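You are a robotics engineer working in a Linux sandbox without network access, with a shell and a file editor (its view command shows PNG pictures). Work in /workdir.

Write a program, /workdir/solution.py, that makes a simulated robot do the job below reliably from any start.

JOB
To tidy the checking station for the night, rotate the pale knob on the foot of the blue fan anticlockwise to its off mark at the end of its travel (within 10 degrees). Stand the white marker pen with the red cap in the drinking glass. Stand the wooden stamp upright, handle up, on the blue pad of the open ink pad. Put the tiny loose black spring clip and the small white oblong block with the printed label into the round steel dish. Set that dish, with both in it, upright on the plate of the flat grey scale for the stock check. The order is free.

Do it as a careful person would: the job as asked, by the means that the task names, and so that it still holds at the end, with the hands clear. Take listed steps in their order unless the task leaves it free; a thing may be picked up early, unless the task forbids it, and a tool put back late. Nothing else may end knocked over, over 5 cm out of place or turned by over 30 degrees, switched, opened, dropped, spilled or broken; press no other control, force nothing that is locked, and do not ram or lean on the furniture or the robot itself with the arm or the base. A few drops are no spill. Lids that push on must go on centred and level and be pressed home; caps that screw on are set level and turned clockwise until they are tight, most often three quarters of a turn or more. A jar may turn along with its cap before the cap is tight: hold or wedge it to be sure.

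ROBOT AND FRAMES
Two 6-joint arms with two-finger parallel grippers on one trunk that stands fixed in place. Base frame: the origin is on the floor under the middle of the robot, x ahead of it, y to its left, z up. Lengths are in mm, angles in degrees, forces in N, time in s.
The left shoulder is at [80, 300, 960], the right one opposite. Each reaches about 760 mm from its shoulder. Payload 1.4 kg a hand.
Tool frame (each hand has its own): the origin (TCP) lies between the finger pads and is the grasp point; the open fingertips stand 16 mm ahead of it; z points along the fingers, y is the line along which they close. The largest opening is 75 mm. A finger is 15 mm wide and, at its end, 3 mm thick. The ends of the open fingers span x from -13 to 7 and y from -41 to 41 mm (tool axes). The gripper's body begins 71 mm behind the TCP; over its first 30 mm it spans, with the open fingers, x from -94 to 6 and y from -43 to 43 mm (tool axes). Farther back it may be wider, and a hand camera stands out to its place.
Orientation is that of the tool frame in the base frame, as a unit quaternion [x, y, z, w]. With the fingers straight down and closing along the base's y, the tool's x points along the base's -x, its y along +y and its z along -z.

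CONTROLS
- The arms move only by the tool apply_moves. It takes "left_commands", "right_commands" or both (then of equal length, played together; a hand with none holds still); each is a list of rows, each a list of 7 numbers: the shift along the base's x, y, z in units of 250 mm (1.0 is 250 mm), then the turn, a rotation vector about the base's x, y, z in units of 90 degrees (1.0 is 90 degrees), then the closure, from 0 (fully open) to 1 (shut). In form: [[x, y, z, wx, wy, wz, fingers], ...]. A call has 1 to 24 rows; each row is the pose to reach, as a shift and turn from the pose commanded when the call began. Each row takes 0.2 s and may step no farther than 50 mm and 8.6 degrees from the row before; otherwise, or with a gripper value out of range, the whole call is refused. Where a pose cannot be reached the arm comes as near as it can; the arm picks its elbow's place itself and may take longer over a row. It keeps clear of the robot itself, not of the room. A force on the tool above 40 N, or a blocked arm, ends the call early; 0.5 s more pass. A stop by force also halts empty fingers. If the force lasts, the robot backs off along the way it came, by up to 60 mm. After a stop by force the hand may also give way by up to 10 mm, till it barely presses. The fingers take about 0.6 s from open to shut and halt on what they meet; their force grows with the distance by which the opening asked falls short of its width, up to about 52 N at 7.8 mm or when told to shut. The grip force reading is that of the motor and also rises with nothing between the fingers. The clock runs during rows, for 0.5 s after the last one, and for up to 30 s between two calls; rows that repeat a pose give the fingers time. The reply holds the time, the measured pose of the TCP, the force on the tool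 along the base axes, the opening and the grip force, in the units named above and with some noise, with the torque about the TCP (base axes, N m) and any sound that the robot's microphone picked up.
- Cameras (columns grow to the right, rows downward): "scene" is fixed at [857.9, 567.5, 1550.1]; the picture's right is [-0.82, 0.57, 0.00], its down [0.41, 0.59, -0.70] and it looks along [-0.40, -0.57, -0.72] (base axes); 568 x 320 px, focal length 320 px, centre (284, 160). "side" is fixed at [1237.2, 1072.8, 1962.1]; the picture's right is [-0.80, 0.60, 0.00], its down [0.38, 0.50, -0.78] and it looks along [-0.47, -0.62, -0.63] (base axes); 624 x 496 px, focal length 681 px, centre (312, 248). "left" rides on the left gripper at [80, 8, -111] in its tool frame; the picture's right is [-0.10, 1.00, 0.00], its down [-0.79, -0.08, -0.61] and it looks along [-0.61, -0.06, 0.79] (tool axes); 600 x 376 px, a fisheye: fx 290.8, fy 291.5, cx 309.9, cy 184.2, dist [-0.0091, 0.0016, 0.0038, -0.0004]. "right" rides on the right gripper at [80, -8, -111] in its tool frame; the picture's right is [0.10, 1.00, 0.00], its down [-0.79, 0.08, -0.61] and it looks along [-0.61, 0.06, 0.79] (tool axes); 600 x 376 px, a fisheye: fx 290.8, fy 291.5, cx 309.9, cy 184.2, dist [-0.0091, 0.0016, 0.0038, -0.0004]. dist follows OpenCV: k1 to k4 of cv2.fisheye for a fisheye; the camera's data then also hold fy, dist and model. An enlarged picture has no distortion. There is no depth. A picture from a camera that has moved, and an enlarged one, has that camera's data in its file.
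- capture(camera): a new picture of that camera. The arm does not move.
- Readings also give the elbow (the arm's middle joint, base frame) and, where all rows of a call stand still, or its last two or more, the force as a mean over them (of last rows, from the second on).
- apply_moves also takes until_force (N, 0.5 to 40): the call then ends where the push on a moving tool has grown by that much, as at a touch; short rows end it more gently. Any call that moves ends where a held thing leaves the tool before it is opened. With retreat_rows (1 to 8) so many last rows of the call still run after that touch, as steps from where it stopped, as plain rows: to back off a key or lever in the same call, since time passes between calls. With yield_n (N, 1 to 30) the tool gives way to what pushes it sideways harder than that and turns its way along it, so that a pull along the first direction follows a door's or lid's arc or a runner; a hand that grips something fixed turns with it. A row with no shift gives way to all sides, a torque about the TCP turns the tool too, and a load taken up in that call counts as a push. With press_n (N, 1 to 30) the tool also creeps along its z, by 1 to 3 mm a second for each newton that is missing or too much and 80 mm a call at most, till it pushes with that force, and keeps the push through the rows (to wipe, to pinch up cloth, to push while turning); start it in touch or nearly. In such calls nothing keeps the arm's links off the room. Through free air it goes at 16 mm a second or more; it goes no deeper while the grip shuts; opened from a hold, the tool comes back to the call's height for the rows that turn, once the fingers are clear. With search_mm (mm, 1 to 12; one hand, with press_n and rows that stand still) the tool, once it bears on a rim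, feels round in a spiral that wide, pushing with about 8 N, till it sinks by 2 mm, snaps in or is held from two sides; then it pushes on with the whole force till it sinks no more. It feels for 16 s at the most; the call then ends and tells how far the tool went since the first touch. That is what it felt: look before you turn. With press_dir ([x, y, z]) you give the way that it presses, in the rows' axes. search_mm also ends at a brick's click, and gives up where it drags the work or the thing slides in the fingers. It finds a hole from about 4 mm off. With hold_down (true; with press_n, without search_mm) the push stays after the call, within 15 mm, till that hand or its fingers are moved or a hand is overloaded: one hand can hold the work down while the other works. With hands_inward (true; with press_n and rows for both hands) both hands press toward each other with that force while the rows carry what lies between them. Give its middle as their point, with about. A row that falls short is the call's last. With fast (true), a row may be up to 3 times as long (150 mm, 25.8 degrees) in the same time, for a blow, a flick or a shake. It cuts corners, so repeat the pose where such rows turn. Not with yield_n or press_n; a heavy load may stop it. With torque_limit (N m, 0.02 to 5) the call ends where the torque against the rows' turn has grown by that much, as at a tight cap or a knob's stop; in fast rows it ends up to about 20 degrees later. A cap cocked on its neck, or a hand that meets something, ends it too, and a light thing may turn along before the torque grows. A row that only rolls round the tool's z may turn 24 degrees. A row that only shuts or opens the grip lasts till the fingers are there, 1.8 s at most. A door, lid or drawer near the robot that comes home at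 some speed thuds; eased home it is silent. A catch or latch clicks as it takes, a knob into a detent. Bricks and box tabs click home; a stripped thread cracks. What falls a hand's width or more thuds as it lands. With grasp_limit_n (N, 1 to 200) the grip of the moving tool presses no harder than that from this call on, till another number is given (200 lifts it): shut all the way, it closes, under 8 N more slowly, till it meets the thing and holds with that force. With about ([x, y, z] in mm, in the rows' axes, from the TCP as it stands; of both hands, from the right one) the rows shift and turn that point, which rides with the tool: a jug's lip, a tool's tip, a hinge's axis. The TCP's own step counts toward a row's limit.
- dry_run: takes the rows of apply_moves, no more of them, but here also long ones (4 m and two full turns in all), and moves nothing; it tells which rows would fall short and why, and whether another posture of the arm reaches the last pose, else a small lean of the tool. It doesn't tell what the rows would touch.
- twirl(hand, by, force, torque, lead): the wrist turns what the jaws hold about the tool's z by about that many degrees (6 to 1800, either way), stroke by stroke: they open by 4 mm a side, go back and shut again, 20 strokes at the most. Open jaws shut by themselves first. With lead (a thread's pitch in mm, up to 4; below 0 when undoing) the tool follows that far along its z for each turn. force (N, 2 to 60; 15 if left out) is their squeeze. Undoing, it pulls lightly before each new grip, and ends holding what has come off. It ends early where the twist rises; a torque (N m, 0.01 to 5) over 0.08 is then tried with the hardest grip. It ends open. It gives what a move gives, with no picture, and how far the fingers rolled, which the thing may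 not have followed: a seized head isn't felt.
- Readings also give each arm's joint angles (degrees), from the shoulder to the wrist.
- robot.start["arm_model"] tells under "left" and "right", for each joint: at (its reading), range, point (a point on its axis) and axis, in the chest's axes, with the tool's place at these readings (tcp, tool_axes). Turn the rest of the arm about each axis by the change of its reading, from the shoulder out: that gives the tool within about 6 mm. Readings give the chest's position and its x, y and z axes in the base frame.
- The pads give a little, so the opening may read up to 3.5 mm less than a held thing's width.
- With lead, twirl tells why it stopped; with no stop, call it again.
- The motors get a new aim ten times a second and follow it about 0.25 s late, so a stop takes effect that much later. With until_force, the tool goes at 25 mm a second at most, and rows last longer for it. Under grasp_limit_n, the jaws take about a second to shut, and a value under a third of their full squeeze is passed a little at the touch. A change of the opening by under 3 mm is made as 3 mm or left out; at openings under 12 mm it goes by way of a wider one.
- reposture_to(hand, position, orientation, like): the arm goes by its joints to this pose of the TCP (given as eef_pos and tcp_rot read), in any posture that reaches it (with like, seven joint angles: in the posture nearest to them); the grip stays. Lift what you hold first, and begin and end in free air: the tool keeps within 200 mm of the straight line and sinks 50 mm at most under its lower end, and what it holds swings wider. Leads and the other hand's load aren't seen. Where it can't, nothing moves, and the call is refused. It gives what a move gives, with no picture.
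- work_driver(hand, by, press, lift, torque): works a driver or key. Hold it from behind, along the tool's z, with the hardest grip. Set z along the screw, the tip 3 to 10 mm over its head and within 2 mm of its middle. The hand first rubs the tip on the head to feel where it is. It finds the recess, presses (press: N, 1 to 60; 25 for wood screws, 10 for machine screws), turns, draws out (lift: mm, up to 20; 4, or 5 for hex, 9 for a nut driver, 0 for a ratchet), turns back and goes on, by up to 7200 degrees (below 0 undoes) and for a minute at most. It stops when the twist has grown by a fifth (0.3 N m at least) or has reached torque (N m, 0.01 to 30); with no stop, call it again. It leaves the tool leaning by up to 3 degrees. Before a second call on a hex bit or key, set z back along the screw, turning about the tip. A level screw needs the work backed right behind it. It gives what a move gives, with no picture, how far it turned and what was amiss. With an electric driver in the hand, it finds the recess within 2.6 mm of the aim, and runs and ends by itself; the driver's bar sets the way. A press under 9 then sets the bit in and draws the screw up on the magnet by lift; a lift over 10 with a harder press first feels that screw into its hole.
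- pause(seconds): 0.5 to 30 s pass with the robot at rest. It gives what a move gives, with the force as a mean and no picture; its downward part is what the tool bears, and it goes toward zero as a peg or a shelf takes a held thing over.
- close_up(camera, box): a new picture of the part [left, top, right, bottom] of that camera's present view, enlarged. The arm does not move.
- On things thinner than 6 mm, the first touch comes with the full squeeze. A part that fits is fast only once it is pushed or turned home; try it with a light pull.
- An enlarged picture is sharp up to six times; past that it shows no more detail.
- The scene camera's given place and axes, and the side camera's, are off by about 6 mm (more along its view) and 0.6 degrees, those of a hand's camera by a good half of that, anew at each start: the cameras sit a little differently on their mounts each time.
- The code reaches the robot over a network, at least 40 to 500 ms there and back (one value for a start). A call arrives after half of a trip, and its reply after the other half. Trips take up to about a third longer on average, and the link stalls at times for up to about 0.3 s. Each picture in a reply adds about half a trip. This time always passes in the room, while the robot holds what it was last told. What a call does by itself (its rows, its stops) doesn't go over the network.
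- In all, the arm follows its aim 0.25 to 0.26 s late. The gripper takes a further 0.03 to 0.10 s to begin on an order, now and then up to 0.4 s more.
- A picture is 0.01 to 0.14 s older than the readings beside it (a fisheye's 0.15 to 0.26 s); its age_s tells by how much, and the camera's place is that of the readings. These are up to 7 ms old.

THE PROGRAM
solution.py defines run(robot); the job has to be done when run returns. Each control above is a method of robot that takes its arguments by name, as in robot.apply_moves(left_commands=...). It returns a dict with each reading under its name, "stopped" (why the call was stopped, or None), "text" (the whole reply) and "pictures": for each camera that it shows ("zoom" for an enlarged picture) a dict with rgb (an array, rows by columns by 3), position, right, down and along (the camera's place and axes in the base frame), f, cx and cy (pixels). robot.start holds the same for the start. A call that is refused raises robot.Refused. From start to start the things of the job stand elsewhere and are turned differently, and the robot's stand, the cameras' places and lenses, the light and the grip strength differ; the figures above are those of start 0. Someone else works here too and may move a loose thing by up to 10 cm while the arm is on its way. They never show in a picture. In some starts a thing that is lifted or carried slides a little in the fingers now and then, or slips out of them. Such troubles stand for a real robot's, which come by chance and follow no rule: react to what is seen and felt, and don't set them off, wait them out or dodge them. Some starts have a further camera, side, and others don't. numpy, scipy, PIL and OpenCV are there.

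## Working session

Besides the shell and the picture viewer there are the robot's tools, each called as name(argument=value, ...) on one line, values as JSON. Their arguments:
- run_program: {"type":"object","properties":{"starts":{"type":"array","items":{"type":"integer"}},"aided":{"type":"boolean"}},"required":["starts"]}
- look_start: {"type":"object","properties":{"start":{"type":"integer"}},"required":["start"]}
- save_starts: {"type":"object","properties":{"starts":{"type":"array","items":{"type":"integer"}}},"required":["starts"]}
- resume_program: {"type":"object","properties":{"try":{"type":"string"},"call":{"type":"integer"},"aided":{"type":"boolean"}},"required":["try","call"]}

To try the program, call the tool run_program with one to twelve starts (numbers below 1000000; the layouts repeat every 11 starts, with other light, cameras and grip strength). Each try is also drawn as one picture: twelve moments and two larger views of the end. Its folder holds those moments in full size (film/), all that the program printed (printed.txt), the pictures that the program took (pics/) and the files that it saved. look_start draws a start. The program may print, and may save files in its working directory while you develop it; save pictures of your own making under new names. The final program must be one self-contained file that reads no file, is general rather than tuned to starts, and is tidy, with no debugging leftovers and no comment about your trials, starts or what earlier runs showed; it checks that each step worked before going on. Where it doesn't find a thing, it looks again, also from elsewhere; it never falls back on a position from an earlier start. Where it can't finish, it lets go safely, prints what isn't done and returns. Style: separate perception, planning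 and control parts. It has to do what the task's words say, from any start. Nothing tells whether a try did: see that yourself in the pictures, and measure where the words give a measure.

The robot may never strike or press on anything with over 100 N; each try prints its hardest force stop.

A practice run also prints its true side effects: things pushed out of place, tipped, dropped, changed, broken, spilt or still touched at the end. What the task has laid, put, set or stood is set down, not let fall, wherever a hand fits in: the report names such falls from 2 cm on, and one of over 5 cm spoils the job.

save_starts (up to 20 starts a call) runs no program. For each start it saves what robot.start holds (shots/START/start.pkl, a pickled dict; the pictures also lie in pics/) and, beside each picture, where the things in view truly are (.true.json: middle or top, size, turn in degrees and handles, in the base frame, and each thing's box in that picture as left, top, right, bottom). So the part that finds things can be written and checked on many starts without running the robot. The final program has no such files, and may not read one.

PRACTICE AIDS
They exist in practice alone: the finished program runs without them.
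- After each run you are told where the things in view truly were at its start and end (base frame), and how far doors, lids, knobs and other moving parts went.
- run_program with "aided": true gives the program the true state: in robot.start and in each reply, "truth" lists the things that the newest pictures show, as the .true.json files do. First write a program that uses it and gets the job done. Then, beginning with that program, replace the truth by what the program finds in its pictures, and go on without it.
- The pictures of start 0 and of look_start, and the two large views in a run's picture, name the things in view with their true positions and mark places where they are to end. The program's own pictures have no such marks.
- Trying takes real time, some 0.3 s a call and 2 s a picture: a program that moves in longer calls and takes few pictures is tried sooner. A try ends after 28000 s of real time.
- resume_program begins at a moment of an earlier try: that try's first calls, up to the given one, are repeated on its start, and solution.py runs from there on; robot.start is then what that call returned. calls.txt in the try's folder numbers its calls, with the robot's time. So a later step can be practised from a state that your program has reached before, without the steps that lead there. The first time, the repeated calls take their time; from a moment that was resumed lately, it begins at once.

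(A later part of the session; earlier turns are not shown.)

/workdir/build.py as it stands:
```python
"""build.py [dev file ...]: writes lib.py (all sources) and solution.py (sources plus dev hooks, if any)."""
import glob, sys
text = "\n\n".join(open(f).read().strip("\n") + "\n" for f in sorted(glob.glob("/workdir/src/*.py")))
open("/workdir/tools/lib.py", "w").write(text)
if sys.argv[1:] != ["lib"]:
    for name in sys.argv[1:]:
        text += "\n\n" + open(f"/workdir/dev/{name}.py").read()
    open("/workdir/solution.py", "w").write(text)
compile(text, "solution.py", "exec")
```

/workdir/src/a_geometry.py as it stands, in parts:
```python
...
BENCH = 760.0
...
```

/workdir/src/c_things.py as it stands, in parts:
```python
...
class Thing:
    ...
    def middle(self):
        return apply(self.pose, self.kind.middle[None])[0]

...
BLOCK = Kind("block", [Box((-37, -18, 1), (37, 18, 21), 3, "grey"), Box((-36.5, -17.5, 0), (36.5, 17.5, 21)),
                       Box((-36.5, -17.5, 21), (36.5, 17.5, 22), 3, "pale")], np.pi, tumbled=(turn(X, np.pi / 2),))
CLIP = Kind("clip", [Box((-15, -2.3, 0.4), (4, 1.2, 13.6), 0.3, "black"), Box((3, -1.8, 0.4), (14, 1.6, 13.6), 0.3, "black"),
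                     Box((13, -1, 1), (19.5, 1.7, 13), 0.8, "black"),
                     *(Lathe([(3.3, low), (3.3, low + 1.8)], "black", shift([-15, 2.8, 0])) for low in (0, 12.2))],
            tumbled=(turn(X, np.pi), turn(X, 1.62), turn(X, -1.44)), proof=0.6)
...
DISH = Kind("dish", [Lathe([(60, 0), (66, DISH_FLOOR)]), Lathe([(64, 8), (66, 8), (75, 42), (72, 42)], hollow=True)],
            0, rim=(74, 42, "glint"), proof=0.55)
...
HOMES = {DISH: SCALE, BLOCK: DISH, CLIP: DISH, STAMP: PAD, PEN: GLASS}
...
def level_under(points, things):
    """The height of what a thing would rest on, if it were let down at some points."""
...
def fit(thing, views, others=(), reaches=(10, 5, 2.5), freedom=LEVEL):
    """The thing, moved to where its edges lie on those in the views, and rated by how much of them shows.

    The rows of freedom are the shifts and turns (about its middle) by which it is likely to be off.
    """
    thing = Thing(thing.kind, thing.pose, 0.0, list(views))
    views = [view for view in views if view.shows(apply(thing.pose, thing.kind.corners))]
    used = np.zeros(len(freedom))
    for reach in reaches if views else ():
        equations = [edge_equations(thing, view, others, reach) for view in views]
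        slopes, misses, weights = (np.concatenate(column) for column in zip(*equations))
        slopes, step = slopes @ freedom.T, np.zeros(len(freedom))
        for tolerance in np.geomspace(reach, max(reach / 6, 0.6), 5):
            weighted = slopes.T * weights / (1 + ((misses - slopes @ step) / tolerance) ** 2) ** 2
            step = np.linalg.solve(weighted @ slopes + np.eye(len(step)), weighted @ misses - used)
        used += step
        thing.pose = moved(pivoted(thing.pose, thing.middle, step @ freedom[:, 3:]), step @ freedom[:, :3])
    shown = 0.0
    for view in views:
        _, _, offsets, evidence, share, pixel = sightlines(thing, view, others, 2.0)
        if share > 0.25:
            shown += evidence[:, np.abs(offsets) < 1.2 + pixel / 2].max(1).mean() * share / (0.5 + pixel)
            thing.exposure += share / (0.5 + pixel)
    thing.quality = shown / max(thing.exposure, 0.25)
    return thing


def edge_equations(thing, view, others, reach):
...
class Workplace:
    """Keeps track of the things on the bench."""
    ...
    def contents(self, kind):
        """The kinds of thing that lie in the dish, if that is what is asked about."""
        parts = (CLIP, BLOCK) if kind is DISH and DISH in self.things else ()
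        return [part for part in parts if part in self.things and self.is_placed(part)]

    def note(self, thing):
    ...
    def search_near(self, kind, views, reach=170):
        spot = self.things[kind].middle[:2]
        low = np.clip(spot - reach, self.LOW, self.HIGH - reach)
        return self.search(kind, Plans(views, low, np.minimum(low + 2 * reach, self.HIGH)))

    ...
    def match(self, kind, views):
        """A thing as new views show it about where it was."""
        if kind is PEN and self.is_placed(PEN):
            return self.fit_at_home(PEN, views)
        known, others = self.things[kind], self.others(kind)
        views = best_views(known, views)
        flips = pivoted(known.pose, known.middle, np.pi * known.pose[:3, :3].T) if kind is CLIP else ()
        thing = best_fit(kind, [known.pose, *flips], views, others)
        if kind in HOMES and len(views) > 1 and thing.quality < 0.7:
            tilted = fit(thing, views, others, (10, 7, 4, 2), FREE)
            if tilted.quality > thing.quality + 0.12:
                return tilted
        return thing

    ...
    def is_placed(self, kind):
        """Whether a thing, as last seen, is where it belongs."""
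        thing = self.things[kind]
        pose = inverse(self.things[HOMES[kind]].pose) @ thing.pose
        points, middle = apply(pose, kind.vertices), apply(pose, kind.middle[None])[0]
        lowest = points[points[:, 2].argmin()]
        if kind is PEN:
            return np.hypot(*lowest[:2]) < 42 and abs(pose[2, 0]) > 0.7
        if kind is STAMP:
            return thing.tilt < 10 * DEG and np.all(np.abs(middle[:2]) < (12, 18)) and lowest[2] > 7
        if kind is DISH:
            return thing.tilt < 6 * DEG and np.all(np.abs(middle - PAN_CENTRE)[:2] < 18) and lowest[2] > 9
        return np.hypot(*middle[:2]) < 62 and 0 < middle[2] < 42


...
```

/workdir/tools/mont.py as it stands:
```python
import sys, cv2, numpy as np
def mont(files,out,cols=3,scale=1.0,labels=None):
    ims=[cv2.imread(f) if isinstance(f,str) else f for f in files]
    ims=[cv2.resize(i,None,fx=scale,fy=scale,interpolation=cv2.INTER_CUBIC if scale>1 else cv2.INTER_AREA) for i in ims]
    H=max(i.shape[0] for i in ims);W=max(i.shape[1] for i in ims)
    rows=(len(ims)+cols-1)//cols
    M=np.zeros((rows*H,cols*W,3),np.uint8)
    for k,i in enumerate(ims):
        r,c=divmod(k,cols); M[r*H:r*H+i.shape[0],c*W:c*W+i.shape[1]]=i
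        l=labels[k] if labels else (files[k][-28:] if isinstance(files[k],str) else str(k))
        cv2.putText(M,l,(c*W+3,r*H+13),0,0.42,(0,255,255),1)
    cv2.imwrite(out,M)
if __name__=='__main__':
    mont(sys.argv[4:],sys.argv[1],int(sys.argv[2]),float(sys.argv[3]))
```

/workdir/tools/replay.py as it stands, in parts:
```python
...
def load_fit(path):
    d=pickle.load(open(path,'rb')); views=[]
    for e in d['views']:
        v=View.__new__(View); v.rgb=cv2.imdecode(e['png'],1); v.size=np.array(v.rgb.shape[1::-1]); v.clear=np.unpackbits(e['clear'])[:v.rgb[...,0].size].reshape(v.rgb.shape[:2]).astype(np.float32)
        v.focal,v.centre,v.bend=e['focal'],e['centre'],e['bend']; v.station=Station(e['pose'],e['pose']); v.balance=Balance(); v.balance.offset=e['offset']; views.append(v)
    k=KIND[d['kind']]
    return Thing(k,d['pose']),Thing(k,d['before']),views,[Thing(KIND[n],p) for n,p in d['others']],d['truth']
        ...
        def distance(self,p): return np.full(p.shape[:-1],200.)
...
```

```bash
cd /workdir && python tools/mont.py /tmp/m.png 5 1 runs/016_start101/fit_138_match_clip_0.jpg runs/016_start101/fit_155_match_clip_0.jpg runs/016_start101/fit_164_match_clip_0.jpg runs/016_start101/fit_164_match_clip_1.jpg runs/016_start101/fit_189_match_clip_0.jpg; for k in clip block pen stamp dish scale "ink pad" glass; do echo -n "$k: "; cat runs/016_start1{00,05,06,07,08,09,10}/log.txt runs/012_start10[0-5]/log.txt | grep -E "\] (match|aim|search_near True) $k " | sed -E 's/.* ([0-9.]+) ?\] yaw.* tilt ([0-9]+) q([0-9.]+) .*/\3/' | sort | awk '{a[NR]=$1} END{for(i=1;i<=14&&i<=NR;i++)printf "%s ",a[i]; print "... med", a[int(NR/2)], "n", NR}'; done; cat runs/016_start1{00,05,06,07,08,09,10}/log.txt runs/012_start10[0-5]/log.txt | grep -E "\] (match|aim|search_near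) .*clip " | grep -E "q0\.[0-7]" | cut -c1-150
```

```text
clip: 0.14 0.22 0.49 0.50 0.59 0.67 0.68 0.71 0.74 0.75 0.75 0.77 0.78 0.78 ... med 0.89 n 73
block: 0.00 0.04 0.08 0.08 0.24 0.26 0.34 0.71 0.71 0.72 0.72 0.73 0.73 0.74 ... med 0.88 n 73
pen: 0.45 0.63 0.64 0.65 0.65 0.65 0.66 0.66 0.67 0.67 0.67 0.67 0.68 0.68 ... med 0.74 n 79
stamp: 0.56 0.56 0.60 0.61 0.63 0.63 0.63 0.63 0.63 0.64 0.65 0.65 0.65 0.65 ... med 0.72 n 78
dish: 0.18 0.23 0.30 0.36 0.55 0.69 0.70 0.71 0.73 0.74 0.74 0.75 0.75 0.75 ... med 0.84 n 114
scale: 0.40 0.57 0.59 0.62 0.65 0.67 0.68 0.72 0.73 0.76 0.77 0.77 0.78 0.82 ... med 0.77 n 25
ink pad: 0.80 0.80 0.81 0.82 0.84 0.84 0.84 0.84 0.85 0.85 0.85 0.85 0.86 0.86 ... med 0.85 n 22
glass: 0.62 0.68 0.68 0.69 0.69 0.77 0.78 0.82 0.88 0.88 0.95 0.96 0.98 0.98 ... med 0.95 n 23
[141 230s] aim clip [676.4   8.6 767. ] yaw -42 tilt 0 q0.22 e1.3 v1 moved [25.5 -9.5  0. ] 9.1d true [638.  68. 767.]
[158 249s] match clip [667.6  19.4 767. ] yaw 151 tilt 0 q0.14 e1.4 v1 moved [16.6  1.3  0. ] 175.5d true [638.  68. 767.] 
[167 261s] match clip [685.2  24.1 763.6] yaw 103 tilt 27 q0.50 e2.3 v2 moved [34.3  6.  -3.4] 140.8d true [638.  68. 767.] 
[224 333s] match clip [ 445.2 -265.3  784.6] yaw -46 tilt 17 q0.74 e1.4 v1 moved [-2.9 -1.8  0. ] 5.7d true [ 443. -281.  781.] 
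[593 834s] match clip [510.8   3.3 798.5] yaw -17 tilt 0 q0.78 e1.4 v1 moved [ 0.6 -1.7  0. ] 0.7d true [500.  14. 799.] 
[660 939s] match clip [510.    5.2 798.5] yaw -18 tilt 0 q0.75 e1.4 v1 moved [-1.1  1.6  0. ] 0.9d true [500.  14. 799.] 
[254 437s] match clip [642.6  -5.7 767. ] yaw -37 tilt 0 q0.68 e1.1 v1 moved [ 1.  -0.4  0. ] 3.8d true [652.   0. 767.] 
[257 442s] match clip [642.5  -5.9 767. ] yaw -36 tilt 0 q0.78 e2.5 v2 moved [ 0.9 -0.7  0. ] 2.2d true [652.   0. 767.] 
[260 449s] match clip [637.6  -7.9 767. ] yaw 146 tilt 0 q0.49 e0.9 v1 moved [-4.8 -1.9  0. ] 177.7d true [652.   0. 767.] 
[263 454s] match clip [642.8  -6.  767. ] yaw -35 tilt 0 q0.67 e2.5 v2 moved [ 0.3 -0.   0. ] 0.9d true [652.   0. 767.] 
[459 777s] match clip [642.9  -5.7 767. ] yaw -38 tilt 0 q0.59 e1.1 v1 moved [-0.1 -0.6  0. ] 3.7d true [652.   0. 767.] 
[544 735s] match clip [510.9 -86.3 798.5] yaw -37 tilt 0 q0.75 e1.4 v1 moved [-1.3  0.4  0. ] 0.5d true [518. -86. 799.] 
[315 413s] match clip [419.9 -72.8 801.7] yaw -41 tilt 17 q0.77 e1.4 v1 moved [-2.8  1.7  0. ] 1.1d true [428. -68. 799.] 
[503 768s] match clip [481.4 -62.3 801.7] yaw -39 tilt 17 q0.71 e1.4 v1 moved [-5.  -0.1  0. ] 3.1d true [480. -82. 799.] 
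[506 776s] match clip [488.1 -67.4 801.7] yaw -39 tilt 17 q0.79 e2.9 v2 moved [ 1.7 -5.2  0. ] 3.0d true [480. -82. 799.] 
```

View /tmp/m.png

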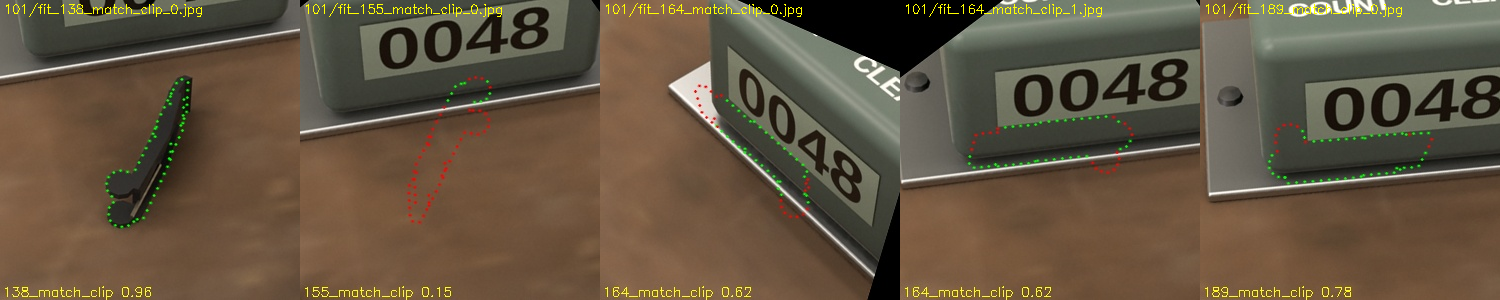

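```bash
cd /workdir && python - <<'EOF'
p='src/c_things.py'; s=open(p).read()
s=s.replace('''    thing.quality = shown / max(thing.exposure, 0.25)
    return thing

''','''    thing.quality = 0.0 if is_dark_side(thing, others) else shown / max(thing.exposure, 0.25)
    return thing


def is_dark_side(thing, others):
    """Whether a match for the clip is rather the dark side of something else that stands on the bench."""
    return (thing.kind is CLIP and thing.middle[2] < BENCH + 13
            and any(other.distance(thing.middle[None]) < 9 for other in others))

''')
s=s.replace('''            if tilted.quality > thing.quality + 0.12:''','''            if tilted.quality > thing.quality + 0.12 and np.linalg.norm(tilted.middle - known.middle) < 22:''')
open(p,'w').write(s)
EOF
python build.py trace knob; cat > /tmp/c3.py <<'EOF'
import sys; sys.path.insert(0,'/workdir/tools')
from replay import *
for f in sys.argv[1:]:
    t,b,views,others,T=load_fit(f)
    w=Workplace(); w.things.update({o.kind:o for o in others}); w.things[b.kind]=b; w.missing.clear()
    m=w.match(b.kind,views); print(f,m.middle,round(m.quality,2),[ (o.kind.name,o.distance(t.middle[None]).round(1)) for o in others if o.distance(t.middle[None])<30])
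    if m.quality<.6: print('  search',w.search_near(b.kind,views),w.things[b.kind].middle,w.things[b.kind].quality)
EOF
OMP_NUM_THREADS=1 python /tmp/c3.py runs/016_start101/fit_{164,172,189}_match_clip.pkl
```

```text
runs/016_start101/fit_164_match_clip.pkl [668.51 -51.62 767.  ] 0.22 [('counter', array([6.9]))]
  search True [616.39   3.78 767.  ] 0.8735354520451512
runs/016_start101/fit_172_match_clip.pkl [677.16 -55.33 770.47] 0.0 [('counter', array([1.9]))]
  search True [615.93   3.2  767.  ] 0.7198150155138459
runs/016_start101/fit_189_match_clip.pkl [671.63 -43.47 782.58] 0.8 [('counter', array([0.6]))]
```

```bash
cd /workdir && python - <<'EOF'
p='src/c_things.py'; s=open(p).read()
s=s.replace('''    """Whether a match for the clip is rather the dark side of something else that stands on the bench."""
    return (thing.kind is CLIP and thing.middle[2] < BENCH + 13
            and any(other.distance(thing.middle[None]) < 9 for other in others))
''','''    """Whether a match for the clip is rather the dark side of another thing: right by it, and not on top of it."""
    middle = thing.middle[None]
    return (thing.kind is CLIP and not BENCH < level_under(middle, others)[0] < middle[0, 2]
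            and any(other.distance(middle)[0] < 9 for other in others))
''')
open(p,'w').write(s)
EOF
python build.py trace; OMP_NUM_THREADS=1 python /tmp/c3.py runs/016_start101/fit_{164,189}_match_clip.pkl runs/016_start10[5-8]/fit_*_match_clip.pkl | cut -c1-170
```

```text
runs/016_start101/fit_164_match_clip.pkl [668.51 -51.62 767.  ] 0.22 [('counter', array([6.9]))]
  search True [616.39   3.78 767.  ] 0.8735354520451512
runs/016_start101/fit_189_match_clip.pkl [671.63 -43.47 782.58] 0.8 [('counter', array([0.6]))]
runs/016_start105/fit_203_match_clip.pkl [ 592.19 -159.45  767.  ] 0.93 []
runs/016_start105/fit_237_match_clip.pkl [ 462.88 -172.76  798.5 ] 0.86 [('scale', array([20.5])), ('dish', array([7.]))]
runs/016_start105/fit_485_match_clip.pkl [ 463.73 -175.23  798.5 ] 0.91 [('scale', array([20.5])), ('dish', array([7.]))]
runs/016_start106/fit_212_match_clip.pkl [598.18  52.01 767.  ] 0.91 []
runs/016_start106/fit_259_match_clip.pkl [481.51 -19.01 798.5 ] 0.9 [('scale', array([20.5])), ('dish', array([7.]))]
runs/016_start106/fit_507_match_clip.pkl [478.38 -23.2  798.5 ] 0.79 [('scale', array([20.5])), ('dish', array([7.])), ('block', array([16.3]))]
runs/016_start107/fit_190_match_clip.pkl [588.36 -11.65 767.  ] 0.92 []
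runs/016_start107/fit_238_match_clip.pkl [453.41 -20.54 798.5 ] 0.85 [('scale', array([20.5])), ('dish', array([7.]))]
runs/016_start107/fit_513_match_clip.pkl [452.91 -18.5  798.5 ] 0.88 [('scale', array([20.5])), ('dish', array([7.]))]
runs/016_start108/fit_124_match_clip.pkl [650.07  18.7  767.  ] 0.93 []
runs/016_start108/fit_158_match_clip.pkl [674.36  30.8  767.  ] 0.24 [('counter', array([17.]))]
  search True [631.81  80.25 767.  ] 0.7764759221151682
runs/016_start108/fit_167_match_clip.pkl [670.83  21.6  767.  ] 0.13 [('counter', array([1.2]))]
  search True [635.63  84.44 767.  ] 0.8845315894333166
runs/016_start108/fit_176_match_clip.pkl [635.34  85.03 767.  ] 0.9 []
runs/016_start108/fit_224_match_clip.pkl [ 446.75 -266.42  784.58] 0.74 [('dish', array([11.1]))]
runs/016_start108/fit_233_match_clip.pkl [ 448.39 -267.62  784.58] 0.7 [('dish', array([7.8]))]
runs/016_start108/fit_281_match_clip.pkl [484.97 -46.78 799.33] 0.85 [('scale', array([21.3])), ('dish', array([7.8]))]
runs/016_start108/fit_492_match_clip.pkl [484.93 -45.62 799.33] 0.83 [('scale', array([21.3])), ('dish', array([7.8])), ('block', array([6.5]))]
```

```bash
cd /workdir && python - <<'EOF'
p='src/c_things.py'; s=open(p).read()
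s=s.replace("        if kind in HOMES and len(views) > 1 and thing.quality < 0.7:","        if self.is_placed(kind) and len(views) > 1 and thing.quality < 0.7:")
s=s.replace('''        """Whether a thing, as last seen, is where it belongs."""
''','''        """Whether a thing, as last seen, is where it belongs."""
        if kind not in self.things or HOMES.get(kind) not in self.things:
            return False
''')
s=s.replace('''        parts = (CLIP, BLOCK) if kind is DISH and DISH in self.things else ()
        return [part for part in parts if part in self.things and self.is_placed(part)]
''','''        return [part for part in (CLIP, BLOCK) if kind is DISH and self.is_placed(part)]
''')
open(p,'w').write(s)
EOF
python build.py trace; OMP_NUM_THREADS=1 python /tmp/c3.py runs/016_start101/fit_{164,189}_match_clip.pkl | cut -c1-170; df -h /workdir | tail -1; du -sh runs
```

```text
runs/016_start101/fit_164_match_clip.pkl [668.51 -51.62 767.  ] 0.22 [('counter', array([6.9]))]
  search True [616.39   3.78 767.  ] 0.8735354520451512
runs/016_start101/fit_189_match_clip.pkl [683.08 -43.49 770.47] 0.0 [('counter', array([0.6]))]
  search True [613.84  -0.63 767.  ] 0.74218131283118
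/dev/vda        252G  5.5G   76G   7% /
3.9G	runs
```

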